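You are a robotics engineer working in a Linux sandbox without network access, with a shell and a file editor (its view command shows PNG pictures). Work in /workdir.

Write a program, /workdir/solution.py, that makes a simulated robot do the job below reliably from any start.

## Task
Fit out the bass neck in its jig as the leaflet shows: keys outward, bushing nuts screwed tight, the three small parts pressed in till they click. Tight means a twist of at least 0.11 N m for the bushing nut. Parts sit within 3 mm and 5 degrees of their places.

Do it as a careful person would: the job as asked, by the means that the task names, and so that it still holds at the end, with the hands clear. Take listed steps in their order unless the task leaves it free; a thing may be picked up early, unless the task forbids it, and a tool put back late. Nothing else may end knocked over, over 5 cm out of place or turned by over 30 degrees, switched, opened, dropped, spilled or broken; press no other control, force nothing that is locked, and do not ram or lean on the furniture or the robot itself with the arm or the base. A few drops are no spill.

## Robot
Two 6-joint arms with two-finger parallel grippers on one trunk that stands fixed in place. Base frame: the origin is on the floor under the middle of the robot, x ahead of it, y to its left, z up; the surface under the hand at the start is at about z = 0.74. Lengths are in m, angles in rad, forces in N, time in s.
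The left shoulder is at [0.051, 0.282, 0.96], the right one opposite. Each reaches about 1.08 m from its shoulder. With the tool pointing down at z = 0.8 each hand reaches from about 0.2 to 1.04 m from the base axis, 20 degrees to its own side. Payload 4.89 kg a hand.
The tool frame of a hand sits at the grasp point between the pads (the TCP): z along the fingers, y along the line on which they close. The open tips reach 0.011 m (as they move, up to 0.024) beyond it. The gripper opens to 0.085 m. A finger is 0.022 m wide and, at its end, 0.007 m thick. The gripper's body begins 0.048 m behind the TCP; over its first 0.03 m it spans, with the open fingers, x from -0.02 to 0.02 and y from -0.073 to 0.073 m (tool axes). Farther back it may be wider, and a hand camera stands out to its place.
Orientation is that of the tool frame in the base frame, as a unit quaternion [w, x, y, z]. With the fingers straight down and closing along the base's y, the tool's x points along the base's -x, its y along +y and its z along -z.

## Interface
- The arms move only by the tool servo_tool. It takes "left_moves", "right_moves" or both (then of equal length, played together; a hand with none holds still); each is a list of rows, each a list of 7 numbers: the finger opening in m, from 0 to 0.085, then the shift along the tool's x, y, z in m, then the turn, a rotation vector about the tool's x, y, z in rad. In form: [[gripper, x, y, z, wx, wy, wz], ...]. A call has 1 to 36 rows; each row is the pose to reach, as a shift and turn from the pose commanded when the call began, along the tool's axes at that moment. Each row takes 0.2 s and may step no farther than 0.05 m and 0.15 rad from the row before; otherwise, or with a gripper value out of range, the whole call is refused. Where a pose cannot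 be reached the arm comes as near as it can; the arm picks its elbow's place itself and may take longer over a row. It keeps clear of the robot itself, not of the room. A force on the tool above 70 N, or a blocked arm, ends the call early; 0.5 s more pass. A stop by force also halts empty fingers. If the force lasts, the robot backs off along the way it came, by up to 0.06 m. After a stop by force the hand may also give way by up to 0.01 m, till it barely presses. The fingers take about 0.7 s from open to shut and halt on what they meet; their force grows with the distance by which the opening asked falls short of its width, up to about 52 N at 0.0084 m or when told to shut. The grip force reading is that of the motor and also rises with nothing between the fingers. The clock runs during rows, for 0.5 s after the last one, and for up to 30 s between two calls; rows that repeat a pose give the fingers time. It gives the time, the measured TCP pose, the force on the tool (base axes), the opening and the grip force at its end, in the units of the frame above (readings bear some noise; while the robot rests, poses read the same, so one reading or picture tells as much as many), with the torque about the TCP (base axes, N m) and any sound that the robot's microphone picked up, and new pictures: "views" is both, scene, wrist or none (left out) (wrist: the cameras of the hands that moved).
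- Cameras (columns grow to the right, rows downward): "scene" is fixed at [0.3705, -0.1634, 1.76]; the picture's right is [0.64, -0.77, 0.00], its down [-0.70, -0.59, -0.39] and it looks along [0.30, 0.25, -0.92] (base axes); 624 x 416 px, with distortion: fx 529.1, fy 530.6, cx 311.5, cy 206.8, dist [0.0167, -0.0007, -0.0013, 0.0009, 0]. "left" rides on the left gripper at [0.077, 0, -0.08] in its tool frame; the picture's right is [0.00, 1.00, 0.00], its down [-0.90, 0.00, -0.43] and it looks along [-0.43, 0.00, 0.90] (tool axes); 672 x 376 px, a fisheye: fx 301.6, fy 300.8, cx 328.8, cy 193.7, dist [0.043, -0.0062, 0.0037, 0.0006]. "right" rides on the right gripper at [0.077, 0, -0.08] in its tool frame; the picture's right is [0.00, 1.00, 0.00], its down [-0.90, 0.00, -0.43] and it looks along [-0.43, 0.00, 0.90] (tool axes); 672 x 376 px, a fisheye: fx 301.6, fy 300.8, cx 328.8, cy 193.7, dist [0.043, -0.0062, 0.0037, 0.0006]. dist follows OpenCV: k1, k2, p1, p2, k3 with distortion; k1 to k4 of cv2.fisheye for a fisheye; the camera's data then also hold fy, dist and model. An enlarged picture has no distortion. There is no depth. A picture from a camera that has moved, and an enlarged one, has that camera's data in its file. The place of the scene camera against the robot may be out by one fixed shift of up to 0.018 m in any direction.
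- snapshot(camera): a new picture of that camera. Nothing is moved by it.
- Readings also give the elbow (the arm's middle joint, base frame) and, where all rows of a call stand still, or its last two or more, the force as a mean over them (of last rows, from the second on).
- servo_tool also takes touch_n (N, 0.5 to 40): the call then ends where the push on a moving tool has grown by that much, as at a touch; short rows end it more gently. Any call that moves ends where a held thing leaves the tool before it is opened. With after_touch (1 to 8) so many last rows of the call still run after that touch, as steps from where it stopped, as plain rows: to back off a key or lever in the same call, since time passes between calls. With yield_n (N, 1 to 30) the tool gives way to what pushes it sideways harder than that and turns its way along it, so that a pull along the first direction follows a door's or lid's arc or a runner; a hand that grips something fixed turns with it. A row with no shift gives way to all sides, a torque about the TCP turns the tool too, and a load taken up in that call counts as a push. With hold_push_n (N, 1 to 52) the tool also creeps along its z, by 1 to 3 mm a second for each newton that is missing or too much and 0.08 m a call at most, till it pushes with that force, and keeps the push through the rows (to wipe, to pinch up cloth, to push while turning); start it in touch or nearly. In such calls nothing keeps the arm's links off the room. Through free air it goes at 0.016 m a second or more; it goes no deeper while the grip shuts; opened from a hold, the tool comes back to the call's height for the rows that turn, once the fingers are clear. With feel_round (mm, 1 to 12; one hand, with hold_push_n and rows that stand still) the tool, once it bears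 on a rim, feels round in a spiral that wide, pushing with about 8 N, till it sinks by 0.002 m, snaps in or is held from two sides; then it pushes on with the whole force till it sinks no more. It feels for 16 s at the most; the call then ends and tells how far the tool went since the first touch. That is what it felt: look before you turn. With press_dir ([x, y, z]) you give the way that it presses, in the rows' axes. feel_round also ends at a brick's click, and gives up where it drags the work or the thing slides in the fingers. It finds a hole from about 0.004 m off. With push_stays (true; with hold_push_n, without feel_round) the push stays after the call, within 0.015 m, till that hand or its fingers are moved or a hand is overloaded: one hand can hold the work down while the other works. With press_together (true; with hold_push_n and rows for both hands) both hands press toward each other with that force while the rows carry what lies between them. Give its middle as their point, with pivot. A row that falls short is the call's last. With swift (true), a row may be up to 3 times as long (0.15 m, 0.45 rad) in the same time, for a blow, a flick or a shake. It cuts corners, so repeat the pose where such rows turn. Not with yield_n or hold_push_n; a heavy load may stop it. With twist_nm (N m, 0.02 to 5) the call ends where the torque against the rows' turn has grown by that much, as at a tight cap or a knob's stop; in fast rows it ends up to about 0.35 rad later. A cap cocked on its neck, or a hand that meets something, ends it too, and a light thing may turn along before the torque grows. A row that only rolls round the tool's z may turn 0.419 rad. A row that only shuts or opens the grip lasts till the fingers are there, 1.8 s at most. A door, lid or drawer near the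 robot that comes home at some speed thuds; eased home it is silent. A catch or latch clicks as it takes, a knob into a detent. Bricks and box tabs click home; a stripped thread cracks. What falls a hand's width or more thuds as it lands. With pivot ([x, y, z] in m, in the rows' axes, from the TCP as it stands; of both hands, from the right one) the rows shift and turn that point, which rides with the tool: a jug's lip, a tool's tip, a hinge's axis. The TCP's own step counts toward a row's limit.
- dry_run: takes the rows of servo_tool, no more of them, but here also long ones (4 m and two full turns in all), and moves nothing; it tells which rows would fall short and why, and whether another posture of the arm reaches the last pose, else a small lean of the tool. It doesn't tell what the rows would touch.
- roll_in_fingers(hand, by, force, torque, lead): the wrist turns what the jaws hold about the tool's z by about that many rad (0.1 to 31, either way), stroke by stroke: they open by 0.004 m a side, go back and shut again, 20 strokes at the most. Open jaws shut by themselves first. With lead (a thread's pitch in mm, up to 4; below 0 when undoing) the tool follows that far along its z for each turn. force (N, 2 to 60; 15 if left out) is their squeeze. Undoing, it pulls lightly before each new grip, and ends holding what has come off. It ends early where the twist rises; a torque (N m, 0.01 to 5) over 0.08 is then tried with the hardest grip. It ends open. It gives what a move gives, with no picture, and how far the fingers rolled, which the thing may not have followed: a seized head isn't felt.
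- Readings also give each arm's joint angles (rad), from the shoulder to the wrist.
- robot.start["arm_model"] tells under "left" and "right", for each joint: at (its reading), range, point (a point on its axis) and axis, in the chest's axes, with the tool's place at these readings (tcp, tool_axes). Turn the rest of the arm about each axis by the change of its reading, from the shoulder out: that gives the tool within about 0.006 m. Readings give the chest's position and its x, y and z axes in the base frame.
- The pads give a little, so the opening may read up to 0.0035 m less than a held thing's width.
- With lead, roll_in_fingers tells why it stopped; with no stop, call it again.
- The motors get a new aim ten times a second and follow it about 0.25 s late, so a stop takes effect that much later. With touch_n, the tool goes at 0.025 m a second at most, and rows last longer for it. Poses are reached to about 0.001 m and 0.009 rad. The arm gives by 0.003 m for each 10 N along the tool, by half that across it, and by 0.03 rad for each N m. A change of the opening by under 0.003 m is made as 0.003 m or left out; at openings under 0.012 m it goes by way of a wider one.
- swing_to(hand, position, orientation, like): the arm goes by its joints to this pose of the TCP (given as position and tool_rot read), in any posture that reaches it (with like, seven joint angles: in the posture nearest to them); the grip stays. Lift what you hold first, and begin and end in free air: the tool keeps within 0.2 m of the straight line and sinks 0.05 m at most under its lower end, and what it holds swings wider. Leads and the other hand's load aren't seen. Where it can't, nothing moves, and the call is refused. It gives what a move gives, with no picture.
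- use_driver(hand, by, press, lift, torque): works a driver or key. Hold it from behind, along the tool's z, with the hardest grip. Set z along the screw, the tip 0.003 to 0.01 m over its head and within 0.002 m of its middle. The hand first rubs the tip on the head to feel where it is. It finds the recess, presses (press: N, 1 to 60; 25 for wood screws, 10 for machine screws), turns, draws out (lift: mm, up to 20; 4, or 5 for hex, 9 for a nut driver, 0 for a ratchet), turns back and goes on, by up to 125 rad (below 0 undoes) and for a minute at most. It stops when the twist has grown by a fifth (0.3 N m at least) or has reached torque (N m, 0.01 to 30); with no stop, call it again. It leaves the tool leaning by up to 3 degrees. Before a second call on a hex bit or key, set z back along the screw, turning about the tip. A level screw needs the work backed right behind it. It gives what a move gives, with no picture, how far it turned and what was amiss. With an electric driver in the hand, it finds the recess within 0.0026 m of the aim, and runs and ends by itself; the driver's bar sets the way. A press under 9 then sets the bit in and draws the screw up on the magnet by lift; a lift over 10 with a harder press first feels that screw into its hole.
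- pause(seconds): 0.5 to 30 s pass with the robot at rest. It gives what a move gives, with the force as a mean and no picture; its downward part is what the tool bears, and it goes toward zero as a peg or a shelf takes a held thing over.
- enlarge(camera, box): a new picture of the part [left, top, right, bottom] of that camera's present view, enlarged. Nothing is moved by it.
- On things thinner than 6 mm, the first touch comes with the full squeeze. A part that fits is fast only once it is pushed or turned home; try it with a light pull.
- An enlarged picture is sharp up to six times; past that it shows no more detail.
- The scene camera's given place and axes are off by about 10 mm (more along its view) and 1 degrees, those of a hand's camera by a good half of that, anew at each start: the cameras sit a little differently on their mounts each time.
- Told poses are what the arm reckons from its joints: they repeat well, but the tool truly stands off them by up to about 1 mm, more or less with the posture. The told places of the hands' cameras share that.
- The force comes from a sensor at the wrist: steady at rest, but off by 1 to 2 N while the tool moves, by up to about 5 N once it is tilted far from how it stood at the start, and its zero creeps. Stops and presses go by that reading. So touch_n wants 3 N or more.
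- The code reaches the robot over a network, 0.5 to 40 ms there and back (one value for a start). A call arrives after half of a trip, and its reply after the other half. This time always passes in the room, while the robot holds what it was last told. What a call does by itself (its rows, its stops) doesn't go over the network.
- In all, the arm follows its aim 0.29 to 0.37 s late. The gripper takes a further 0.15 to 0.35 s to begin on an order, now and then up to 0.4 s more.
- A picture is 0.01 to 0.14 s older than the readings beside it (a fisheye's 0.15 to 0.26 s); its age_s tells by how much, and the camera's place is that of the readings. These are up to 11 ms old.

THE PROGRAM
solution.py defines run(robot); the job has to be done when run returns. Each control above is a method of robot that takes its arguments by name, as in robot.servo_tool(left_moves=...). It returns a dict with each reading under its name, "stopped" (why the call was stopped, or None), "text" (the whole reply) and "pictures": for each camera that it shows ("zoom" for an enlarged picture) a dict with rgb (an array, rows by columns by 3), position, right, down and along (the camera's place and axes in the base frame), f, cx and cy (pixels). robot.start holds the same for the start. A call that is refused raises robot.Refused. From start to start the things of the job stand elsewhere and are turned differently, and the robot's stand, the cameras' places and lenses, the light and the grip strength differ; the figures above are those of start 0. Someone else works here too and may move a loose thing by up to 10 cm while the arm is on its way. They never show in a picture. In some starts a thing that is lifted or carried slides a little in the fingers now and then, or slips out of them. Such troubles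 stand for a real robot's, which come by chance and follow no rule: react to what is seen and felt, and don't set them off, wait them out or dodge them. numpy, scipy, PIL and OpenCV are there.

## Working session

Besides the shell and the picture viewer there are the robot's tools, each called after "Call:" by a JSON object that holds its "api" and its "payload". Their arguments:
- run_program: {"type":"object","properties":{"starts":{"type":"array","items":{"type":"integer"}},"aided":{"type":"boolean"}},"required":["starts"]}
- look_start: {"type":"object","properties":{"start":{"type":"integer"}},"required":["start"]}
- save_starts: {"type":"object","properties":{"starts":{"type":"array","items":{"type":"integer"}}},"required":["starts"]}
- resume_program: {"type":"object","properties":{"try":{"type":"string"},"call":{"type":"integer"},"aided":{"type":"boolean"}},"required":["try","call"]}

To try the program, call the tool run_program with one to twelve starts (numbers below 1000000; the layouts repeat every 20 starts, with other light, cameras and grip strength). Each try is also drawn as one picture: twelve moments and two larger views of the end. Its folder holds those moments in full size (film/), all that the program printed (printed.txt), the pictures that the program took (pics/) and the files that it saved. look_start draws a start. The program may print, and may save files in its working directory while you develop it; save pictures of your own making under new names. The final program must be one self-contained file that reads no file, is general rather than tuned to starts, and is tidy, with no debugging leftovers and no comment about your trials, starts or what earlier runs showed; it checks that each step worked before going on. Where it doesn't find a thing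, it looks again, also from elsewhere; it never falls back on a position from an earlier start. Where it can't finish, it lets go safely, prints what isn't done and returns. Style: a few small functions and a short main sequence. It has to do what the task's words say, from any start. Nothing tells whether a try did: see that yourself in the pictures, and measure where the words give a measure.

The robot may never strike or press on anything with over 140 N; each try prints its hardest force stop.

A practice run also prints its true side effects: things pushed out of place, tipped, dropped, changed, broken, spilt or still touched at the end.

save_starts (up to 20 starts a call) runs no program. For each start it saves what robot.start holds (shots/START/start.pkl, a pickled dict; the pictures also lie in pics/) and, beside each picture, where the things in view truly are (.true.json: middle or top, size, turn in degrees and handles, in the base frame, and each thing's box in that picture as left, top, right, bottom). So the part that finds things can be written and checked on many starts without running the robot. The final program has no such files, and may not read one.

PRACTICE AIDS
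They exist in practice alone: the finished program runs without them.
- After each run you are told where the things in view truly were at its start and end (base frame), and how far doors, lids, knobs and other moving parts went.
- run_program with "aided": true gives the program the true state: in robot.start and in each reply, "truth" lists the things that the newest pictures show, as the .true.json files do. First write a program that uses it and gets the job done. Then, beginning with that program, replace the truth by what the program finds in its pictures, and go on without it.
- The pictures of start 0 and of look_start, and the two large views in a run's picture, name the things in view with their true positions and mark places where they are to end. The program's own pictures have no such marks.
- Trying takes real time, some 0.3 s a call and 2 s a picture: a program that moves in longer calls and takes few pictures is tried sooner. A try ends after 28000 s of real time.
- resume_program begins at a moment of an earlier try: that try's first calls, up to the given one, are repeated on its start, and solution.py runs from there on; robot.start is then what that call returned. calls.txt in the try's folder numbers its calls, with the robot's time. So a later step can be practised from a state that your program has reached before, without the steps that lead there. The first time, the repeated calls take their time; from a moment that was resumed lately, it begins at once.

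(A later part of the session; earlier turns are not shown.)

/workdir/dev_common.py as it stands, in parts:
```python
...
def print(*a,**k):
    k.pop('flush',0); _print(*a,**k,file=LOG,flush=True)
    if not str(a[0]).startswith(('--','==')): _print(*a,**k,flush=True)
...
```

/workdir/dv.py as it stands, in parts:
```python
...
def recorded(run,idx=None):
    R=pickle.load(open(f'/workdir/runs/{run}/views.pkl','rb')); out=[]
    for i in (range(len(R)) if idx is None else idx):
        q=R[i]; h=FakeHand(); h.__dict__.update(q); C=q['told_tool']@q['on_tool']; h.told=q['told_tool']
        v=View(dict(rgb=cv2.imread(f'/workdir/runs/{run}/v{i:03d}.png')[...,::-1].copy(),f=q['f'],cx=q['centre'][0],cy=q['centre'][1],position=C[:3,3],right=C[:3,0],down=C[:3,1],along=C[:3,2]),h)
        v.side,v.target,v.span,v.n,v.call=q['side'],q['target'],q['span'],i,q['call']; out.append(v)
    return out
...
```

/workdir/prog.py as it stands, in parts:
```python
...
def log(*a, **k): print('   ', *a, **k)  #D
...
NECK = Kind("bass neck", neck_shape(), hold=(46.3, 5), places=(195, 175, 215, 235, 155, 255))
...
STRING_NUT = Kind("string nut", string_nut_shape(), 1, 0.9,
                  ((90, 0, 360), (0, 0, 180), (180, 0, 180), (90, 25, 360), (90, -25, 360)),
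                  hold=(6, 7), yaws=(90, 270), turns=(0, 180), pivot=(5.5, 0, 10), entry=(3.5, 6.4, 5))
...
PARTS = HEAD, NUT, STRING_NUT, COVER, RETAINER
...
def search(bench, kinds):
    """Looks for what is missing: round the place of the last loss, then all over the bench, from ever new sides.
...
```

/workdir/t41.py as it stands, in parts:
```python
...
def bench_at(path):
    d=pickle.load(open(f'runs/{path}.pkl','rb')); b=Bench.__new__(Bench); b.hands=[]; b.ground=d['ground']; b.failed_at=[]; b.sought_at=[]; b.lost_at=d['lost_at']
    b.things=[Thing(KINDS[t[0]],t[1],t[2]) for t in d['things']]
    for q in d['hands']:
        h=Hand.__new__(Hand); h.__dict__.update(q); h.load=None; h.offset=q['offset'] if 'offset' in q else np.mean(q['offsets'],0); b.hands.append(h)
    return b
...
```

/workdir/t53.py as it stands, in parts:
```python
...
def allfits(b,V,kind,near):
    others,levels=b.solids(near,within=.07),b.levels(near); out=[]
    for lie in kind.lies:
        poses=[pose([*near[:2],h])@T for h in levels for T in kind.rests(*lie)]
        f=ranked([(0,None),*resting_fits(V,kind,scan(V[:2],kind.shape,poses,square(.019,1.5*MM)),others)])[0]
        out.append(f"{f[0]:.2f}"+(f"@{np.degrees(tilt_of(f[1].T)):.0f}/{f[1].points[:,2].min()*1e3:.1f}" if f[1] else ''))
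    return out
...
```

```bash
cd /workdir && cat src/i_fit.py
```

```text
# ---------------------------------------------------------------- fitting

TIGHT, PROUD = 0.16, 4 * MM
CORNERS = level([(1, 1), (-1, -1), (1, -1), (-1, 1)], 0)
MISSES = np.r_[np.zeros((2, 3)), 0.45 * CORNERS, CORNERS] * MM


def look_again(bench, thing):
    """The thing as it lies now, or None if it has gone."""
    bench.drop(thing)
    if thing.kind is not NECK:
        margin, thing = examine(bench, [thing.kind], thing.core, thing)
        return thing if margin > 0 else None
    views = sum((look_at(bench, apply(thing.T, [x, 0, 0.02]), 0.25, 0.22, [0]) for x in (0.02, 0.2, 0.38)), [])
    others = bench.solids(thing.middle, within=0.3)
    T = refine(views, NECK.shape, thing.T, AFLOAT, (4, 3, 2, 1, 0.6, 0.4), others)
    log("neck", f"{evidence(views, NECK.shape, T, others):.2f}", pp(T), [v.n for v in views])  #D
    if evidence(views, NECK.shape, T, others) < 0.5:
        return None
    bench.add(Thing(NECK, T))
    return bench.one(NECK)


def fitting_options(bench, thing, seat):
    """Ways to take an upright thing to a seat: their merit, the hand, the grip, and the turn about the seat's axis."""
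    opening = thing.kind.hold[0] * MM + 2 * ROOM
    turns = [pose(R=rot(turn * Z)) for turn in np.radians(thing.kind.turns)]
    for hand, (worth, grip) in product(bench.hands, thing.kind.grips()):
        worth += bench.ease(hand, thing.T @ grip, opening)
        for turn in turns if worth > -np.inf else ():
            yield worth + bench.ease(hand, raised(seat @ turn @ grip, 4 * MM), opening), hand, grip, turn


def fetch(bench, step):
    """Takes a loose thing of the step's kind, ready for fitting; gives the hand and the seat in the base's frame."""
    kind, seat = step.kind, bench.one(step.base).T @ step.seat
    for _ in range(7):
        if kind is not NECK and not bench.loose([kind]):
            uncover(bench)
        search(bench, [kind])
        if not bench.loose([kind]):
            raise Trouble(f"no loose {kind.name} is found")
        thing = look_again(bench, min(bench.loose([kind]), key=lambda thing: norm(thing.middle - seat[:3, 3])))
        if thing and kind is NECK and tilt_of(thing.T) > np.pi / 2:
            thing = turn_over(bench, thing)
        if not thing:
            continue
        options = list(fitting_options(bench, thing, seat)) if kind is NECK or tilt_of(thing.T) < UPRIGHT else []
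        if kind is NECK or top(options) > -0.8 or top(options) > top(hold_options(bench, thing)) - 0.4:
            hand, grip, turn = best(options, "the neck is out of the fingers' reach")
            pick(bench, hand, thing, grip, kind.hold[0] * MM)
            if abs(hand.width - kind.hold[0] * MM) > 3 * MM:
                raise Trouble(f"the {kind.name} sits askew in the fingers")
            return hand, step.seat @ turn
        shift(bench, thing)
    raise Trouble(f"the {kind.name} does not come to stand")


def uncover(bench):
    """Moves the neck to a free place, if it is loose and lies on something."""
    if any(not neck.on_table for neck in bench.loose([NECK])):
        set_down(bench, fetch(bench, LAY_NECK)[0])


def base_in_view(bench, hand, view, base, near, held=()):
    """The pose of the base as a close picture, and a wider one from the same stand, show it round a point."""
    slack = np.array([2 * MM, 2 * MM, 0.01 * MM, 1e-4, 1e-4, 0.005])
    views, others = [view, hand.look(near, 0.17)], [*bench.solids(near, base), *held]
    return refine(views, base.kind.shape, base.T, slack, (1.5, 1, 0.6, 0.4), others, frame=pose(near))


def sight(bench, hand, base, seat):
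    """Measures the load, which may have slid, and the base in one picture; gives the tool's pose that seats it."""
    kind, tool = hand.load.thing.kind, hand.T
    view, pads, T = look_between(hand, kind, tool), tool @ pose(0.016 * Z), tool @ hand.load.held
    depth, twist = (2 if kind is NECK else 0.01) * MM, 1e-4 if kind is STRING_NUT else 0.05
    slack = np.array([3 * MM, 0.5 * MM, depth, 0.01, 0.015, twist])
    tipped = [pads @ pose(R=rot(pitch * Y)) @ inv(pads) @ T for pitch in np.arange(-0.4, 0.41, 0.05)]
    slid = scan([view], kind.shape, tipped, np.arange(-0.012, 0.012, 0.5 * MM)[:, None] * tool[:3, 0])[:3]
    fits = [refine([view], kind.shape, U, slack, (1, 0.7, 0.4, 0.3), frame=pads) for _, U in [(0, T), *slid]]
    sure, T = ranked((evidence([view], kind.shape, U, reach=0.3) - 0.05 * (U is not fits[0]), U) for U in fits)[0]
    log("sight", view.n, np.round([evidence([view], kind.shape, U, reach=0.3) for U in fits], 2), mm((inv(tool) @ T)[:3, 3] - hand.load.held[:3, 3]), mm(rotvec(inv(tool) @ T @ inv(hand.load.held))))  #D
    if sure < 0.3 or not hand.holds:
        raise Trouble(f"the {kind.name} is not seen in the hand")
    hand.load.held = inv(tool) @ T
    found = base_in_view(bench, hand, view, base, pads[:3, 3], [(kind.shape, T)])
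    log("base", mm(apply(found @ inv(base.T), tool[:3, 3]) - tool[:3, 3]), f"{evidence([view], base.kind.shape, found, [(kind.shape, T)]):.2f}")  #D
    snap("sight", [view], [(kind.shape, T), (base.kind.shape, found)])  #D
    return found @ seat @ inv(hand.load.held)


def feel_rim(bench, hand, base, seat):
    """Sets the load on the rim beside its seat, and learns from that how far it stands out of the fingers."""
    aside, rim, _ = np.multiply(hand.load.thing.kind.entry, MM)
    beside = pose(base.T[:3, :3] @ [aside, aside, 0]) @ raised(sight(bench, hand, base, seat), rim)
    hand.settle(raised(beside, 0.014), within=0.6 * MM)
    if not (hand.touch_down(beside[2, 3] + 3 * MM, step=4 * MM) or hand.touch_down(beside[2, 3] - 4 * MM)):
        raise Trouble(f"the {hand.load.thing.kind.name} does not meet the rim")
    log("rim", mm(hand.T[:3, 3] - beside[:3, 3]), hand.read("contact_force"))  #D
    hand.load.held = inv(hand.T) @ raised(hand.T @ hand.load.held, beside[2, 3] - hand.T[2, 3])


def insert(bench, step):
    """Fetches a part, puts it into its seat and lets go of it."""
    hand, seat = fetch(bench, step)
    base, thing = bench.one(step.base), hand.load.thing
    _, rim, sink = np.multiply(step.kind.entry, MM)
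    hand.heard = ""
    carry(bench, hand, raised(base.T @ seat, rim + 0.02))
    feel_rim(bench, hand, base, seat)
    for miss in MISSES:
        hand.rise(8 * MM)
        goal = sight(bench, hand, base, seat) @ pose(miss)
        hand.settle(raised(goal, rim + 2 * MM))
        hand.touch_down(goal[2, 3] - 2 * MM)
        if hand.T[2, 3] < goal[2, 3] + rim - 0.6 * MM:
            hand.push(8)
        log("in", mm(hand.T[:3, 3] - goal[:3, 3]), hand.read("contact_force"))  #D
        if hand.T[2, 3] < goal[2, 3] + rim - sink and hand.holds or "snap" in hand.heard:
            thing.T, thing.step, thing.hand, thing.grip = base.T @ seat, step, hand, inv(hand.load.held)
            release(hand)
            bench.add(thing)
            return thing
    raise Trouble(f"the {step.kind.name} does not go in")


def inspect(bench, thing):
    """Looks at a part that has been put in; gives its seat as its hand reckons it, and how high it stands over that."""
    hand, base, shape = thing.hand, bench.one(thing.step.base), thing.kind.shape
    hand.opening = thing.kind.hold[0] * MM + 2 * ROOM
    bench.go(hand, raised(thing.T @ thing.grip, 0.04))
    view, others = look_between(hand, thing.kind, thing.T @ thing.grip), bench.solids(thing.middle, thing)
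    seat = base_in_view(bench, hand, view, base, thing.middle) @ inv(base.T) @ thing.T
    turned = [seat @ pose(R=rot(turn * Z)) for turn in (np.arange(0, 1, 0.1) if thing.kind is NUT else [0])]
    shifts = [(up * Z + aside * hand.T[:3, 1]) * MM for up, aside in product(np.arange(-2, 9, 0.5), (0, -1, 1))]
    T = scan([view], shape, turned, np.array(shifts), others)[0][1]
    T = refine([view], shape, T, np.array([0.4 * MM, 0.4 * MM, 3 * MM, 0.03, 0.03, 0.1]), (1, 0.6, 0.4), others)
    log("inspect", view.n, pp(inv(seat) @ T), "aside", mm((T - seat)[:3, 3] @ hand.T[:3, 1]), f"{evidence([view], shape, T, others):.2f}")  #D
    snap("inspect", [view], [(shape, T)])  #D
    if evidence([view], shape, T, others) < 0.4:
        bench.drop(thing)
        raise Trouble(f"the {thing.kind.name} is not in its seat")
    return seat, T[2, 3] - seat[2, 3]


def set_head(bench, step):
    head = bench.used_for(step) or insert(bench, step)
    if inspect(bench, head)[1] > PROUD:
        bench.drop(head)
        raise Trouble("the machine head is not down in its pocket")
    head.done = True


def screw_nut(bench, step):
    nut = bench.used_for(step) or insert(bench, step)
    seat, height = inspect(bench, nut)
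    hand, goal = nut.hand, seat @ nut.grip
    hand.settle(raised(goal, 0.036))
    hand.touch_down(goal[2, 3] + max(height, 2 * MM), step=4 * MM)
    for _ in range(6):
        hand.settle(pose([*goal[:2, 3], min(hand.T[2, 3], goal[2, 3] + max(height, 2 * MM))], hand.T[:3, :3]))
        tight, height = hand.roll(31, lead=1.0, torque=TIGHT), 3 * MM
        if tight:
            break
    hand.rise(0.04)
    if inspect(bench, nut)[1] > PROUD or not tight:
        raise Trouble("the bushing nut has not come down tight")
    nut.done = True


def press(part, seat, height):
    """Presses with shut fingers, harder and harder, till the part clicks."""
    hand, crown = part.hand, apply(seat, part.kind.shape.points[:, 2].max() * Z)
    home = pose(crown + tip_reach(0) * Z, (seat @ part.grip)[:3, :3])
    hand.grip(0)
    hand.settle(raised(home, max(height, 0) + 6 * MM))
    hand.touch_down(home[2, 3] - 2 * MM)
    for force in (20, 35, 52, 52):
        if "snap" not in hand.heard:
            hand.push(force)
            log("push", force, mm(hand.T[:3, 3] - home[:3, 3]), hand.read("contact_force"))  #D
    hand.rise(0.03)


def press_in(bench, step):
    part = bench.used_for(step) or insert(bench, step)
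    if "snap" not in part.hand.heard:
        press(part, *inspect(bench, part))
    if inspect(bench, part)[1] > PROUD or "snap" not in part.hand.heard:
        raise Trouble(f"the {step.kind.name} has not clicked home")
    part.done = True


def heads_stand(bench):
    """Tells whether the machine heads are all seen in their pockets, and forgets those that are not."""
    views = look_round(bench, apply(bench.one(JIG).T, 0.04 * Z), 0.22)
    for head in bench.all(HEAD):
        others = bench.solids(head.middle, head)
        T = refine(views, HEAD.shape, head.T, RESTING, (1.5, 1, 0.6), others)
        log("head", f"{evidence(views, HEAD.shape, T, others):.2f}", pp(inv(head.T) @ T), [v.n for v in views])  #D
        if evidence(views, HEAD.shape, T, others) < 0.47 or gap(T, head.T)[0] > 3 * MM:
            bench.drop(head)
    return not missing(bench, [HEAD])


def hemmed_in(bench, thing):
    return top(hold_options(bench, thing)) < -0.6


def clear_way(bench, neck):
    """Shifts the loose parts that the neck, once it is laid, would rest on or keep the fingers from."""
    for _ in range(8):
        near = [thing for thing in bench.loose(PARTS) if neck.distance([thing.middle]) < 0.06]
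        bench.things.append(neck)
        blocked = [thing for thing in near if neck.distance(thing.points).min() < 4 * MM or hemmed_in(bench, thing)]
        bench.things.remove(neck)
        if not blocked:
            return True
        thing = look_again(bench, blocked[0])
        if thing and not bench.one(NECK).on_table and hemmed_in(bench, thing):
            return False
        if thing:
            shift(bench, thing)
        search(bench, PARTS)
    return False


def lower_neck(bench, hand, step):
    """Brings the holes of the neck down over the posts."""
    jig = bench.one(JIG)
    carry(bench, hand, raised(jig.T @ step.seat, 0.085))
    for miss in MISSES[:3]:
        hand.move(raised(sight(bench, hand, jig, step.seat), 0.05), step=0.02, rest=2)
        log("  load", hand.read("contact_force"), hand.read("wrist_torque"))  #D
        goal = sight(bench, hand, jig, step.seat) @ pose(2 * miss)
        hand.settle(raised(goal, 0.045))
        hand.touch_down(goal[2, 3] - 3 * MM, step=4 * MM, force=6)
        log("neck in", mm(hand.T[:3, 3] - goal[:3, 3]), hand.read("contact_force"), hand.read("wrist_torque"))  #D
        if hand.T[2, 3] < goal[2, 3] + 2.8 * MM:
            return release(hand)
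        hand.rise(goal[2, 3] + 0.075 - hand.T[2, 3])
    raise Trouble("the neck does not go over the posts")


def lay_neck(bench, step):
    seat = bench.one(JIG).T @ step.seat
    search(bench, (NECK, *PARTS))
    if missing(bench, [NECK]):
        raise Trouble("the neck is not found")
    if not (heads_stand(bench) and clear_way(bench, Thing(NECK, seat))) or missing(bench, PARTS):
        uncover(bench)
        raise Trouble("the jig is not ready for the neck")
    lower_neck(bench, fetch(bench, step)[0], step)
    bench.add(Thing(NECK, seat))
    neck = look_again(bench, bench.one(NECK))
    if not neck or norm(neck.points - Thing(NECK, seat).points, axis=1).max() > 5 * MM or not heads_stand(bench):
        raise Trouble("the neck does not lie in its place")
    neck.T, neck.step, neck.done = levelled(neck.T, seat[2, 3]), step, True


# ---------------------------------------------------------------- the leaflet

TRIES = 10


@dataclass(eq=False)
class Step:
    """Something to do with a thing of a kind, whose seat is a pose in the frame of the base."""
    do: object
    kind: Kind
    base: Kind
    seat: np.ndarray


def seat_at(x, y, z, yaw=0):
    return pose(np.array([x, y, z]) * MM, rot(np.radians(yaw) * Z))


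LAY_NECK = Step(lay_neck, NECK, JIG, seat_at(0, 0, 32))
LEAFLET = [
    *(Step(set_head, HEAD, JIG, seat_at(x, y, 18, 180 * (y < 0))) for x, y in POSTS),
    LAY_NECK,
    *(Step(screw_nut, NUT, NECK, seat_at(x, y, 9.7)) for x, y in POSTS),
    Step(press_in, STRING_NUT, NECK, seat_at(108.5, 0, 18.2)),
    Step(press_in, COVER, NECK, seat_at(81, 0, 10.2)),
    Step(press_in, RETAINER, NECK, seat_at(52, 0, 7)),
]


def to_do(bench):
    return [step for step in LEAFLET if not any(thing.step is step and thing.done for thing in bench.things)]


def work(bench):
    """Takes the first step that is not done; after trouble, frees the hands and takes it again."""
    taken = []
    while to_do(bench) and taken.count(to_do(bench)[0]) < TRIES:
        step = to_do(bench)[0]
        taken.append(step)
        log("\n-- step", LEAFLET.index(step), step.kind.name)  #D
        if not attempt(bench, step.do, step) and not any(attempt(bench, let_go) for _ in range(3)):
            break
        checkpoint(bench)  #D


def run(robot):
    bench = Bench(robot)
    if attempt(bench, take_stock) or attempt(bench, take_stock):
        work(bench)
    attempt(bench, withdraw)
    left = [step.kind.name for step in to_do(bench)]
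    print("Not done: " + ", ".join(left) if left else "The neck is fitted out.")
```

```bash
cd /workdir && cat t53.py; cat t41.py; cat dev_common.py; cat mk.sh; cat ed.py; cat pr.sh; ls runs | tail -20
```

```text
from t41 import *
import prog
def allfits(b,V,kind,near):
    others,levels=b.solids(near,within=.07),b.levels(near); out=[]
    for lie in kind.lies:
        poses=[pose([*near[:2],h])@T for h in levels for T in kind.rests(*lie)]
        f=ranked([(0,None),*resting_fits(V,kind,scan(V[:2],kind.shape,poses,square(.019,1.5*MM)),others)])[0]
        out.append(f"{f[0]:.2f}"+(f"@{np.degrees(tilt_of(f[1].T)):.0f}/{f[1].points[:,2].min()*1e3:.1f}" if f[1] else ''))
    return out
if __name__=='__main__':
  b=bench_at('036_start47/state17'); b.things=[t for t in b.things if t.kind is not COVER]
  for idx in ((219,220),(225,226),(227,228),(232,233),(239,240),(241,242),(248,249),(250,251),(254,255),(261,262),(277,278)):
    V=recorded('036_start47',idx); t0=time.time(); print(idx,allfits(b,V,COVER,V[0].target),f'{time.time()-t0:.0f}s',flush=True)
  b=bench_at('036_start38/state00'); b.things=[t for t in b.things if t.kind not in PARTS]
  for idx,k in (((67,68),COVER),((69,70),STRING_NUT),((107,108),STRING_NUT),((114,115),STRING_NUT),((51,52),RETAINER),((59,60),NUT),((61,62),HEAD)):
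    V=recorded('036_start38',idx); t0=time.time(); print(idx,k.name,allfits(b,V,k,V[0].target),f'{time.time()-t0:.0f}s',flush=True)
from exd import *
cv2.setNumThreads(1)
KINDS={k.name:k for k in (JIG,BOARD,NECK,*PARTS)}
def bench_at(path):
    d=pickle.load(open(f'runs/{path}.pkl','rb')); b=Bench.__new__(Bench); b.hands=[]; b.ground=d['ground']; b.failed_at=[]; b.sought_at=[]; b.lost_at=d['lost_at']
    b.things=[Thing(KINDS[t[0]],t[1],t[2]) for t in d['things']]
    for q in d['hands']:
        h=Hand.__new__(Hand); h.__dict__.update(q); h.load=None; h.offset=q['offset'] if 'offset' in q else np.mean(q['offsets'],0); b.hands.append(h)
    return b
if __name__=='__main__':
  if sys.argv[1]=='a':
    b=bench_at('028_start69/state06')
    for idx in ((146,147),(182,183),(148,149),(150,151),(184,185)):
        V=recorded('028_start69',idx); t0=time.time(); m,t=identify(b,V,[HEAD],V[0].target,True); print(idx,f'{m:.2f}',t and (pp(t.T),mm(t.middle)),f'{time.time()-t0:.0f}s',flush=True)
        if m>.7: print('   holds',[(round(o[0],2),o[1].side,mm(o[3]),round(o[5],2)) for o in ranked(hold_options(b,t))[:3]])
    b=bench_at('028_start69/state02'); V=recorded('028_start69',(88,89)); m,t=identify(b,V,[HEAD],V[0].target,True); print('twin',f'{m:.2f}',t and pp(t.T))
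  else:
    for st,rng,P in (('028_start70/state02',range(85,89),(.562,-.145)),('028_start70/state02',range(89,117),(.562,-.145)),('028_start70/state02',range(117,145),(.562,-.145)),('028_start69/state02',range(84,88),(.484,.226)),('028_start69/state06',range(119,146),(.484,.226))):
        b=bench_at(st); V=recorded(st.split('/')[0],rng); middle=b.one(JIG).T[:3,3]+[-.03,-.14,.01]; half=np.array([.33,.53])
        if len(V)<9: middle=np.r_[b.lost_at[:2],middle[2]]; half=np.array([.18,.18])
        print(st,rng,mm(middle))
        for k,(near,apart) in enumerate(spots(b,V,middle,half)):
            if norm(near[:2]-P)<.045:
                t0=time.time(); m,t=identify(b,V,[HEAD],near); print('  ',k,mm(near[:2]-P),f'apart {apart:.2f} -> {m:.2f}',t and (pp(t.T),mm(t.middle)),f'{time.time()-t0:.0f}s',flush=True)
                if m>.7: print('     holds',[(round(o[0],2),o[1].side,mm(o[3]),round(o[5],2)) for o in ranked(hold_options(b,t))[:3]])
import sys, pickle, time, json, os; sys.path.insert(0,'/workdir')
from devrun import Counted
from dv import sheet, draw, cut
cv2.setNumThreads(1)
KINDS={k.name:k for k in (JIG,BOARD,NECK,*PARTS)}
COUNT=[0]; STOP=[None]
class Enough(BaseException): pass
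def checkpoint(b):
    n=b.hands[0].robot.n; k=COUNT[0]; COUNT[0]+=1
    pickle.dump(dict(n=n,ground=b.ground,lost_at=b.lost_at,start=START[0],hands=[{k:v for k,v in h.__dict__.items() if k not in('robot','load','reply')}|dict(reply={k:v for k,v in h.reply.items() if k not in('pictures','truth')}) for h in b.hands],
        things=[(t.kind.name,t.T,t.step and LEAFLET.index(t.step),t.hand and b.hands.index(t.hand),t.grip,t.done) for t in b.things]),open(f'state{k:02d}.pkl','wb'))
    print(f'== state {k} at call {n}, real {time.time()-T0:.0f} s, cpu {time.process_time():.0f} s, sim {b.hands[0].robot.last.get("time_s")}',flush=True)
    if STOP[0] is not None and (not to_do(b) or LEAFLET.index(to_do(b)[0])>=STOP[0]): raise Enough
def load_state(robot,path):
    d=pickle.load(open(f'/workdir/runs/{path}.pkl','rb')); b=Bench.__new__(Bench); b.hands=[]; robot.start=START[0]=d['start']; robot.n=d['n']
    for q in d['hands']:
        h=Hand.__new__(Hand); h.__dict__.update(q); h.robot=robot; h.load=None; b.hands.append(h)
    b.things=[Thing(KINDS[t[0]],t[1],None if t[2] is None else LEAFLET[t[2]],None if t[3] is None else b.hands[t[3]],t[4],t[5] if len(t)>5 else t[2] is not None) for t in d['things']]
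    b.failed_at=[]; b.sought_at=[]; b.vain_searches=0; b.ground,b.lost_at=d['ground'],d['lost_at']
    return b
START=[None]; T0=time.time(); PATIENCE=2
def snap(name,views,items,others=()):
    for v in views: cv2.imwrite(f'd{v.n:03d}_{name}.jpg',draw(v,items,others=others)[...,::-1])
LOG=open('log.txt','w'); _print=print
def log(*a,**k): _print('   ',*a,**k,file=LOG,flush=True)
def print(*a,**k):
    k.pop('flush',0); _print(*a,**k,file=LOG,flush=True)
    if not str(a[0]).startswith(('--','==')): _print(*a,**k,flush=True)
REC=[]; CAP=[480]
_look=Hand.look
def _rec(self,target,span):
    if len(REC)>CAP[0]: raise Enough
    v=_look(self,target,span); v.side=self.side
    cv2.imwrite(f'v{len(REC):03d}.png',v.rgb[...,::-1],[cv2.IMWRITE_PNG_COMPRESSION,1])
    REC.append(dict(f=v.f,centre=v.centre,told_tool=v.told_tool,on_tool=v.on_tool,width=self.width,world=self.world,mount=self.mount,side=self.side,target=np.array(target),span=span,call=self.robot.n,
        truth=self.robot.last.get('truth')))
    v.n=len(REC)-1; pickle.dump(REC,open('views.pkl','wb')); return v
Hand.look=_rec
def only_put(bench,step):
    nut=bench.used_for(step) or insert(bench,step); inspect(bench,nut); nut.done=True
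# practice only: let a load fall on its way, to try the recovery
FAULTS={}; LOST=[None]; CARRIES={}
_carry=carry
def carry(bench,hand,goal):
    name=hand.load.thing.kind.name; CARRIES[name]=k=CARRIES.get(name,0)+1
    share=FAULTS.get(name,{}).get(k)
    if share is None: return _carry(bench,hand,goal)
    G=goal@inv(hand.load.held); bench.park(bench.hands[hand is bench.hands[0]])
    if share<0:
        C=[tool_pose([x,y,TABLE+.075],np.radians(a),np.radians(p)) for p in (-115,-105,-95,-85) for x in (.4,.45,.55,.65,.75) for y in (-.3,-.2,-.4,-.1,0,.1,.2,.3) for a in range(0,360,15)]
        M=next(T for T in C if hand.reaches(T) and bench.clearance(T,.03)>.015 and bench.exposure(T,.03)<.05); print('-- tumble',pp(M))
        hand.rise(.2); hand.move(raised(M,.2)); hand.move(M,touch_n=10,rest=2)
    elif share>1:
        _carry(bench,hand,goal); hand.rise(-(share-1)*.017)
    elif share>0:
        a,b=hand.coordinates(hand.T),hand.coordinates(G); c=a+(b-a)*share; M=pose(c[:3],rot(c[3:6])@rot(c[6]*Z)@DOWN)
        lift=bench.headroom(hand); hand.skim(raised(M,max(0,lift(M))),lift)
    keep,load=hand.opening,hand.load; hand.load=None; hand.grip(load.width+.014); hand.grip(keep); hand.load=load
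    if share<0: hand.rise(.2); hand.move(tool_pose(hand.T[:3,3],0))
    print(f'PRACTICE DROP of {name} at',mm(hand.T[:3,3]))
    raise Trouble(f'the {name} has slipped out')
def many(rng):
    def share(): return float(rng.choice([rng.uniform(0,1),rng.uniform(.7,1),rng.uniform(1,2)]))
    return {'bushing nut':{int(k):share() for k in rng.choice(np.arange(1,8),3,replace=False)},
            'string nut':{1:share(),3:share()},'truss rod cover':{1:share(),3:share()},'string retainer':{1:share(),3:share()}}
def flips(rng):
    F=many(rng); F['truss rod cover']={1:-1,4:float(rng.uniform(1,2))}; return F
def heads(rng):
    return {'machine head':{int(k):float(rng.choice([rng.uniform(0,1),rng.uniform(.8,1.5)])) for k in rng.choice(np.arange(1,6),2,replace=False)}}
def mixed(rng):
    def share(): return float(rng.choice([rng.uniform(0,1),rng.uniform(.7,1),rng.uniform(1,2)]))
    return {'bass neck':{1:float(rng.uniform(.1,1))},'machine head':{int(rng.integers(2,5)):float(rng.uniform(.7,1.5))},'bushing nut':{int(k):share() for k in rng.choice(np.arange(1,6),2,replace=False)},
            str(rng.choice(['string nut','truss rod cover','string retainer'])):{1:share()}}
def dev_run(robot,resume=None,roll=(5,6,7,8),stop=None,faults=None,cap=480):
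    robot=Counted(robot); STOP[0]=stop; CAP[0]=cap
    key=round(float(robot.start['left_position'][0]),4)
    if callable(faults): faults=faults(np.random.default_rng(int(key*1e4)))
    FAULTS.update(faults or {}); print('-- faults',FAULTS)
    for k,s in enumerate(LEAFLET):
        if s.kind is NUT and k not in roll: s.do=only_put
    try:
        if isinstance(resume,list):
            def off(p):
                q=pickle.load(open(f'/workdir/runs/{p}.pkl','rb'))['hands'][0]['reply']
                return sum(norm(np.subtract(q[k],robot.start[k])) for k in ('left_position','right_position'))
            resume=min(resume,key=off); print('-- resumed',resume,off(resume))
        if resume: b=load_state(robot,resume); ok=True
        else:
            START[0]={k:v for k,v in robot.start.items() if k!='truth'}
            b=Bench(robot); ok=attempt(b,take_stock) or attempt(b,take_stock); checkpoint(b)
        if ok: work(b)
    except Enough: pass
    attempt(b,withdraw)
    print('RESULT left:',[LEAFLET.index(s) for s in to_do(b)],f'real {time.time()-T0:.0f} s')
#!/bin/bash
# usage: mk.sh "args of dev_run"
cd /workdir; printf 'exec(open("/workdir/dev_common.py").read())\ndef run(robot): dev_run(robot,%s)\n' "$1" > dev_tail.py; python3 build.py dev_tail.py; python3 -c "import prog"
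def sub(f,a,b,n=1):
    s=open('/workdir/src/'+f).read(); assert s.count(a)>=1,(f,a)
    if n==1: assert s.count(a)==1,(f,a,s.count(a))
    open('/workdir/src/'+f,'w').write(s.replace(a,b))
def between(f,a,b,new):
    s=open('/workdir/src/'+f).read(); i=s.index(a); j=s.index(b,i+1) if b else len(s)
    open('/workdir/src/'+f,'w').write(s[:i]+new+s[j:])
#!/bin/bash
# compact view of a run's log: pr.sh run [from-pattern]
sed -e 's/\[ stopped in row [0-9]* ([a-z]* hand): the force on the tool changed.*/[touch]/' -e 's/np.float64(\([-0-9.]*\))/\1/g' /workdir/runs/$1/log.txt | grep -v '^ *\[touch\]$' | sed -n "/${2:-.}/,\$p" | cut -c1-${3:-200}
031_start70
032_start101
032_start103
032_start105
032_start112
032_start114
032_start119
033_start101
033_start119
035_start101
035_start119
036_start38
036_start47
037_start47
038_start42
038_start59
039_start61
039_start64
039_start68
039_start74
```

```bash
cd /workdir && ./pr.sh 039_start68 "" 200 | tail -150
```

```text
    rim [-0.1 -0.9  0.3] [-0.1  0.2  1.3]
    sight 282 [0.71 0.72 0.71 0.7 ] [-0.8 -0.2  0. ] [-2.8 -5.5 -1.4]
    base [ 0.4 -0.7  0. ] 0.47
    in [ 0.2 -0.2  5.1] [-1.   1.1  8.3]
    inspect 284 [0.1 0.2 6.2] yaw -0.3 tilt 2.0 aside 0.2 0.76
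== state 14 at call 1106, real 2157 s, cpu 401 s, sim None
    
-- step 9 string nut
    examine 1.37 ('string nut', '[418.  -40.1 742.5] yaw -11.8 tilt 88.1') [286, 287]
    merit 3.49 of 4
    pick right string nut 288 e 0.83 [-0.5 -0.2  0. ] yaw 168
      down True [-0.5  0.6 -1.7]
      grip 42.8 of 42.8 17.1 [0.  1.1 0.1] [-0.3  0.5  0.3]
    merit 4.33 of 65
PRACTICE DROP of string nut at [385.5 -31.1 789.3]
Trouble: the string nut has slipped out
== state 15 at call 1135, real 2204 s, cpu 403 s, sim 2230.7
    
-- step 9 string nut
    survey 4 [289]
    spot 1.01 0.34 string nut [374.4 -39.7 743.3] yaw 60.9 tilt 89.2
    examine 1.27 ('string nut', '[374.5 -39.6 743.5] yaw 61.5 tilt 91.2') [293, 294]
    examine 1.29 ('string nut', '[374.5 -39.7 742.9] yaw 61.1 tilt 89.6') [295, 296]
    merit 3.57 of 4
    pick left string nut 297 e 0.82 [ 0.  -0.1  0. ] yaw -119
      down False [ 0.2 -0.7 -1.6]
      grip 42.8 of 42.8 17.6 [-0.6  0.8  7.7] [-0.3 -0.2  0.1]
    merit 4.34 of 54
    set down [373.    2.  741.8] yaw 120.0 tilt 17.6 [ 0.7 -0.5  0.2] yaw -60 pitch -62
    examine 1.33 ('string nut', '[374.4   1.  750. ] yaw 146.5 tilt 179.9') [299, 300]
    merit 2.06 of 12
    pick left string nut 301 e 0.76 [ 0.1 -0.7  0. ] yaw -60
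      down False [ 0.2 -0.2 -2.5]
      grip 42.8 of 42.8 17.7 [1.7 1.6 6.1] [ 0.8  0.1 -1.1]
    merit 2.35 of 60
    set down [374.8  -1.1 746.8] yaw 120.0 tilt 108.1 [0.1 0.3 0.4] yaw -60 pitch -62
    examine 1.29 ('string nut', '[369.6   9.1 742.9] yaw -60.2 tilt 90.4') [303, 304]
    merit 3.56 of 4
    pick right string nut 305 e 0.80 [-0.2  0.   0. ] yaw 120
      down True [ 0.9 -0.3 -2.1]
      grip 42.8 of 42.8 17.4 [-0.5  0.4  0.1] [ 0.7 -0.2  0.1]
    merit 4.34 of 62
    set down [373.1   4.9 741.4] yaw -120.0 tilt 18.4 [-0.4  0.3  0.3] yaw 60 pitch -62
    examine 1.36 ('string nut', '[372.7   5.3 750.8] yaw -98.6 tilt 179.5') [307, 308]
    merit 2.07 of 12
    pick right string nut 309 e 0.75 [-0.1  0.1 -0. ] yaw 60
      down False [-0.   0.5 -2.9]
      grip 42.8 of 42.8 16.9 [-1.1  0.   3. ] [-0.   0.5 -2.4]
    merit 2.35 of 64
    set down [374.8   8.  747.3] yaw -120.1 tilt 108.5 [-0.1 -0.9  0. ] yaw 60 pitch -62
    examine 1.30 ('string nut', '[368.7  -2.4 742.5] yaw 60.6 tilt 88.8') [311, 312]
    merit 3.59 of 4
    pick left string nut 313 e 0.83 [-0.1 -0.4  0. ] yaw -119
      down True [ 0.3  0.2 -1.6]
      grip 42.8 of 42.8 17.4 [0.9 0.5 0.7] [0.4 0.2 0.3]
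    merit 4.35 of 60
    set down [373.    2.1 742.9] yaw 119.7 tilt 16.8 [0.4 0.1 0.3] yaw -60 pitch -62
    examine 1.32 ('string nut', '[373.9   0.7 751. ] yaw 82.8 tilt 179.7') [315, 316]
    merit 2.07 of 12
    pick left string nut 317 e 0.76 [-0.2 -0.2 -0. ] yaw -60
      down False [ 0.2  0.1 -2.4]
      grip 42.8 of 42.8 17.3 [0.6 0.9 5. ] [ 0.3  0.2 -2.2]
    merit 2.35 of 62
    set down [374.8  -1.1 746.8] yaw -60.4 tilt 108.1 [-0.3  0.6  0.2] yaw -60 pitch -62
    examine 1.30 ('string nut', '[368.7   9.5 743. ] yaw -59.6 tilt 90.0') [319, 320]
    merit 3.57 of 4
    pick right string nut 321 e 0.79 [-0.  -0.3  0. ] yaw 120
      down True [-0.   0.6 -1.7]
      grip 42.8 of 42.8 17.5 [-0.5  0.1  0.4] [0.1 0.7 0.2]
    merit 4.34 of 62
    set down [373.1   4.9 741.9] yaw -119.9 tilt 18.0 [0.4 0.1 0. ] yaw 60 pitch -62
Trouble: the string nut does not come to stand
== state 16 at call 1356, real 2554 s, cpu 420 s, sim 2666.3
    
-- step 9 string nut
    examine 1.36 ('string nut', '[372.9   4.5 751. ] yaw -99.1 tilt 179.4') [323, 324]
    merit 2.07 of 12
    pick right string nut 325 e 0.74 [-0.2  0.1 -0. ] yaw 60
      down False [ 0.1  0.  -2.7]
      grip 42.8 of 42.8 17.8 [-2.  -0.1 -0.2] [ 0.2 -0.1 -2.4]
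    merit 2.35 of 64
    set down [374.8   8.  746.9] yaw -120.1 tilt 108.6 [-0.3 -0.   0.1] yaw 60 pitch -62
    examine 1.29 ('string nut', '[368.2  -3.  742.5] yaw 60.8 tilt 88.8') [327, 328]
    merit 3.59 of 4
    pick left string nut 329 e 0.82 [-0.3 -0.2  0. ] yaw -119
      down True [ 0.1  0.2 -1.7]
      grip 43.3 of 42.8 17.3 [1.1 0.4 0.7] [0.3 0.4 0.4]
    merit 4.35 of 60
    set down [373.    2.1 742.9] yaw 119.7 tilt 16.8 [ 0.1 -0.1 -0. ] yaw -60 pitch -62
    examine 1.33 ('string nut', '[373.2   1.6 740.6] yaw -60.3 tilt 0.2') [331, 332]
    merit -0.01 of 6
    pick right string nut 333 e 0.91 [ 0.  -0.3 -0. ] yaw 30
      down False [0.2 0.5 0.5]
      grip 6.1 of 6.0 28.4 [-0.7  0.6  0.1] [0.2 0.5 0.5]
    sight 334 [0.59 0.59 0.45 0.59] [ 0.3 -0.  -0. ] [ 1.1 10.  -0. ]
    base [ 0.5 -0.6  0. ] 0.72
    rim [ 0.2 -0.4  1.1] [-0.5  0.1 -0.5]
    sight 336 [0.6  0.5  0.59 0.47] [-1.   0.1  0. ] [-0.5 -9.  -0. ]
    base [ 0.6 -0.6  0. ] 0.60
      [ None | heard snap ]
    in [-0.1  0.2 -0.5] [-3.  -0.7  9.1]
    inspect 338 [ 0.1 -0.5  0.3] yaw -0.3 tilt 0.5 aside -0.1 0.86
== state 17 at call 1457, real 2714 s, cpu 427 s, sim None
    
-- step 10 truss rod cover
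    examine 1.34 ('truss rod cover', '[756.6 183.8 740.5] yaw 101.8 tilt 0.7') [340, 341]
    merit -0.49 of 86
    pick left truss rod cover 342 e 0.83 [ 0.  -0.2  0. ] yaw 12
      down False [-0.1  0.2 -0.4]
      grip 34.0 of 34.2 29.8 [0.5 0.4 1.7] [-0.1  0.2 -0.3]
    merit 4.01 of 90
    set down [372.7 154.2 740. ] yaw 60.0 tilt 0.0 [-0.8  0.3  0.4] yaw -30 pitch 0
    examine 1.40 ('truss rod cover', '[371.6 154.7 740.5] yaw 60.0 tilt 0.7') [344, 345]
    merit -0.31 of 3
    pick left truss rod cover 346 e 0.80 [ 0.3 -0.1  0. ] yaw 60
      down False [ 0.4  0.3 -0.3]
      grip 22.1 of 22.0 29.6 [0.9 0.4 1.2] [ 0.4  0.3 -0.3]
    sight 347 [0.67 0.58 0.68 0.55] [ 0.8 -0.   0. ] [-6.5 -6.7 -5.6]
    base [ 0.  -0.4  0. ] 0.64
    rim [0.3 0.6 1.4] [0.7 0.3 1.7]
    sight 349 [0.66 0.65 0.67 0.65] [-0.7  0.   0.1] [  4.1 -15.4   3.7]
    base [ 0.1 -0.4  0. ] 0.49
    in [ 0.2 -0.8  4.7] [0.4 0.3 1.2]
    sight 351 [0.67 0.64 0.67 0.69] [-0.2 -0.1  0. ] [ 2.5 -2.7 -0.5]
    base [-0.  -0.5  0. ] 0.54
    in [ 1.  -0.3  1. ] [-0.2  0.4  7.6]
    inspect 353 [ 0.8 -0.3  0.1] yaw -0.3 tilt 2.3 aside -0.2 0.79
      [ None | heard snap ]
    push 20 [-0.8 -0.5  0.4] [-6.   2.6 21.1]
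    inspect 355 [-0.9  0.2  2.3] yaw 0.3 tilt 1.5 aside 0.2 0.90
== state 18 at call 1548, real 2843 s, cpu 432 s, sim None
    
-- step 11 string retainer
    examine 1.36 ('string retainer', '[476.6 -82.1 739.6] yaw -3.2 tilt 0.2') [357, 358]
    merit -0.01 of 242
    pick right string retainer 359 e 0.78 [0.3 0.1 0. ] yaw 27
      down False [ 0.3 -0.2  0.5]
      grip 16.0 of 15.9 30.1 [-0.6  0.3 -0.6] [ 0.3 -0.2  0.5]
    sight 360 [0.58 0.53 0.58 0.59] [-0.1 -0.  -0. ] [-5.4 -0.4 21.7]
    base [0.8 0.2 0. ] 0.49
    rim [-0.4 -0.5 -0.5] [-0.6  0.  -0.1]
    sight 362 [0.69 0.69 0.67 0.69] [ 0.6  0.1 -0. ] [-1.6  2.7  0.5]
    base [ 0.4 -0.5  0. ] 0.44
    in [0.5 0.3 1.4] [-0.9  0.7  7.7]
    inspect 364 [-0.7  0.2  1.7] yaw 0.7 tilt 0.9 aside 0.5 0.84
      [ None | heard snap ]
    push 20 [ 0.4 -0.2 -0.1] [-5.4 -3.  21.3]
    inspect 366 [-0.9 -0.1  0.8] yaw 2.3 tilt 0.8 aside 0.4 0.85
== state 19 at call 1614, real 2935 s, cpu 436 s, sim None
RESULT left: [] real 2940 s
```

```bash
cd /workdir && grep -h "string nut" runs/03[5-9]*/log.txt | grep -E "tilt (1[67][0-9]|180)" | head -30; grep -l -E "examine.*string nut.*tilt (1[67][0-9]|180)" runs/*/log.txt; cat > t56.py <<'E'
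from t53 import *
import re,glob
for run in sys.argv[1:]:
    b=bench_at(run+'/state00'); b.things=[t for t in b.things if t.kind not in PARTS and t.kind is not NECK]
    for line in open(f'runs/{run}/log.txt'):
        m=re.search(r"examine (\S+) \('string nut', '\[(.*?)\] yaw \S+ tilt (\S+)'\) \[(\d+), (\d+)\]",line)
        if m and (float(m[3])<10 or float(m[3])>170):
            idx=int(m[4]),int(m[5]); V=recorded(run,idx)
            print(run,idx,m[1],m[3],allfits(b,V,STRING_NUT,V[0].target)[:3],flush=True)
E
python3 t56.py 039_start68 038_start42 036_start38 2>&1 | tail -30
```

```text
    spot 1.04 0.26 string nut [505.2   3.4 751.2] yaw -18.5 tilt 172.6
    examine 1.22 ('string nut', '[505.2   3.8 750.7] yaw -9.0 tilt 179.0') [69, 70]
    examine 1.27 ('string nut', '[505.2   3.6 750.9] yaw -85.3 tilt 179.3') [107, 108]
    spot 1.30 0.38 string nut [433.3  58.4 751.5] yaw 178.0 tilt 178.3
    examine 1.27 ('string nut', '[433.6  58.5 751.1] yaw -48.4 tilt 179.2') [192, 193]
    examine 1.26 ('string nut', '[433.9  58.6 750.8] yaw 23.2 tilt 179.2') [194, 195]
    spot 0.59 0.23 string nut [675.1 405.5 751.1] yaw -5.4 tilt 174.5
    spot 0.56 0.14 string nut [675.9 480.5 751.3] yaw -178.3 tilt 177.0
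    examine 1.32 ('string nut', '[474.1 -48.7 750.2] yaw 80.4 tilt 179.5') [187, 188]
    spot 1.10 0.34 string nut [298.  276.9 751.2] yaw 32.6 tilt 176.3
    examine 1.33 ('string nut', '[374.4   1.  750. ] yaw 146.5 tilt 179.9') [299, 300]
    examine 1.36 ('string nut', '[372.7   5.3 750.8] yaw -98.6 tilt 179.5') [307, 308]
    examine 1.32 ('string nut', '[373.9   0.7 751. ] yaw 82.8 tilt 179.7') [315, 316]
    examine 1.36 ('string nut', '[372.9   4.5 751. ] yaw -99.1 tilt 179.4') [323, 324]
runs/023_start18/log.txt
runs/036_start38/log.txt
runs/036_start47/log.txt
runs/038_start42/log.txt
runs/039_start68/log.txt
039_start68 (299, 300) 1.33 179.9 ['0.75@91/740.0', '1.31@0/739.0', '1.33@180/739.0']
039_start68 (307, 308) 1.36 179.5 ['0.77@96/741.7', '1.35@0/739.6', '1.36@179/739.7']
039_start68 (315, 316) 1.32 179.7 ['0.66@89/740.0', '1.30@0/739.9', '1.32@180/739.8']
039_start68 (323, 324) 1.36 179.4 ['0.75@96/741.9', '1.35@0/739.9', '1.36@179/740.0']
039_start68 (331, 332) 1.33 0.2 ['0.67@92/739.9', '1.33@0/740.5', '1.32@180/740.6']
038_start42 (187, 188) 1.32 179.5 ['0.64@89/740.4', '1.30@1/739.9', '1.32@180/739.1']
038_start42 (195, 196) 1.32 0.2 ['0.64@94/742.4', '1.32@0/739.7', '1.32@180/739.6']
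036_start38 (69, 70) 1.22 179.0 ['0.41@100/740.1', '0.93@1/738.9', '1.22@179/739.7']
036_start38 (107, 108) 1.27 179.3 ['0.31@96/739.7', '0.89@3/739.3', '1.27@179/739.7']
036_start38 (188, 189) 1.36 0.7 ['0.59@89/738.0', '1.36@1/739.8', '1.38@179/739.8']
036_start38 (210, 211) 1.33 0.4 ['0.63@95/742.6', '1.33@0/740.0', '1.37@179/740.0']
```

```bash
cd /workdir && python3 t53.py 2>&1 | tail -20; grep -h -E "examine.*(retainer|cover|bushing).*tilt (1[67][0-9]|180)" runs/03[3-9]*/log.txt | head -30
```

```text
(219, 220) ['1.39@0/740.6', '0.68@178/743.1', '0.52@93/740.3', '0.56@93/739.8'] 1s
(225, 226) ['0.91@1/736.5', '1.31@179/739.5', '0.68@96/739.5', '0.58@95/739.6'] 1s
(227, 228) ['1.11@2/737.2', '1.31@178/739.8', '0.62@96/739.7', '0.63@95/739.8'] 1s
(232, 233) ['1.01@1/736.6', '1.33@179/739.0', '0.60@91/739.3', '0.61@88/739.2'] 1s
(239, 240) ['0.99@2/736.2', '1.31@178/739.3', '0.56@89/740.3', '0.62@89/740.1'] 1s
(241, 242) ['1.07@0/737.1', '1.35@177/739.4', '0.60@92/739.5', '0.59@88/739.2'] 1s
(248, 249) ['1.06@4/783.9', '1.16@178/786.1', '0.40@94/785.8', '0.44@95/784.4'] 1s
(250, 251) ['1.06@4/784.1', '1.17@179/786.3', '0.48@91/784.8', '0.40@94/784.1'] 1s
(254, 255) ['0.97@1/736.8', '1.28@178/738.7', '0.52@90/739.8', '0.54@92/740.2'] 1s
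(261, 262) ['0.97@1/736.6', '1.28@178/738.9', '0.49@92/739.5', '0.55@93/740.2'] 1s
(277, 278) ['1.04@2/737.3', '1.29@178/739.1', '0.52@91/739.5', '0.50@93/739.2'] 1s
(67, 68) truss rod cover ['1.22@3/739.9', '0.64@178/739.8', '0.00', '0.38@89/740.3'] 1s
(69, 70) string nut ['0.41@100/740.1', '0.93@1/738.9', '1.22@179/739.7', '0.58@88/739.7', '0.60@100/739.4'] 1s
(107, 108) string nut ['0.31@96/739.7', '0.89@3/739.3', '1.27@179/739.7', '0.56@98/739.3', '0.70@99/740.5'] 1s
(114, 115) string nut ['1.28@89/739.8', '0.30@6/738.1', '0.54@175/737.7', '0.82@93/739.2', '0.75@93/738.6'] 1s
(51, 52) string retainer ['1.41@1/739.3', '0.57@177/739.8', '0.52@89/739.9', '0.64@63/740.4'] 1s
(59, 60) bushing nut ['1.04@1/740.4', '0.61@177/738.2', '0.52@110/739.0', '0.49@99/739.4', '0.54@61/740.5', '0.51@61/740.5'] 1s
(61, 62) machine head ['1.14@0/740.0', '0.00', '0.43@103/739.2', '0.44@100/740.8'] 3s
    examine 0.57 ('truss rod cover', '[534.4 131.3 771.7] yaw 2.7 tilt 175.1') [221, 222]
    examine 0.50 ('truss rod cover', '[615.6 374.3 747.3] yaw 52.2 tilt 177.8') [261, 262]
    examine 0.35 ('truss rod cover', '[606.4 476.8 748.2] yaw 153.0 tilt 179.2') [271, 272]
    examine 0.50 ('truss rod cover', '[615.6 374.4 747.6] yaw 153.0 tilt 178.6') [311, 312]
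    examine 0.43 ('truss rod cover', '[ 602.7 -148.9  804.5] yaw -175.7 tilt 178.3') [317, 318]
    examine 0.58 ('truss rod cover', '[534.9  78.7 771.4] yaw 46.8 tilt 176.4') [325, 326]
    examine 0.58 ('truss rod cover', '[534.6 131.2 771.4] yaw 31.5 tilt 175.9') [339, 340]
    examine 0.56 ('truss rod cover', '[534.5 131.3 771.5] yaw -10.4 tilt 176.0') [375, 376]
    examine 0.54 ('truss rod cover', '[534.4 124.5 771.8] yaw -145.5 tilt 162.0') [387, 388]
    examine 1.22 ('bushing nut', '[461.4 215.2 767.1] yaw -165.7 tilt 178.2') [328, 329]
    examine 1.21 ('bushing nut', '[461.4 215.1 767. ] yaw -170.7 tilt 178.3') [330, 331]
    examine 1.30 ('truss rod cover', '[ 317.7 -278.4  747.2] yaw -97.2 tilt 177.6') [3, 4]
    examine 1.28 ('truss rod cover', '[ 317.8 -278.4  747.4] yaw 87.3 tilt 177.3') [5, 6]
    examine 1.27 ('string retainer', '[404.9  90.2 758.3] yaw -145.0 tilt 180.0') [24, 25]
    examine 1.29 ('string retainer', '[404.7  90.2 759.3] yaw -127.1 tilt 179.9') [26, 27]
    examine 1.20 ('truss rod cover', '[529.6  28.  759.4] yaw -172.1 tilt 177.6') [169, 170]
    examine 1.21 ('truss rod cover', '[530.3  28.4 759.2] yaw 149.3 tilt 178.7') [173, 174]
    examine 1.29 ('truss rod cover', '[369.8 -97.5 747.5] yaw 75.0 tilt 177.8') [216, 217]
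```

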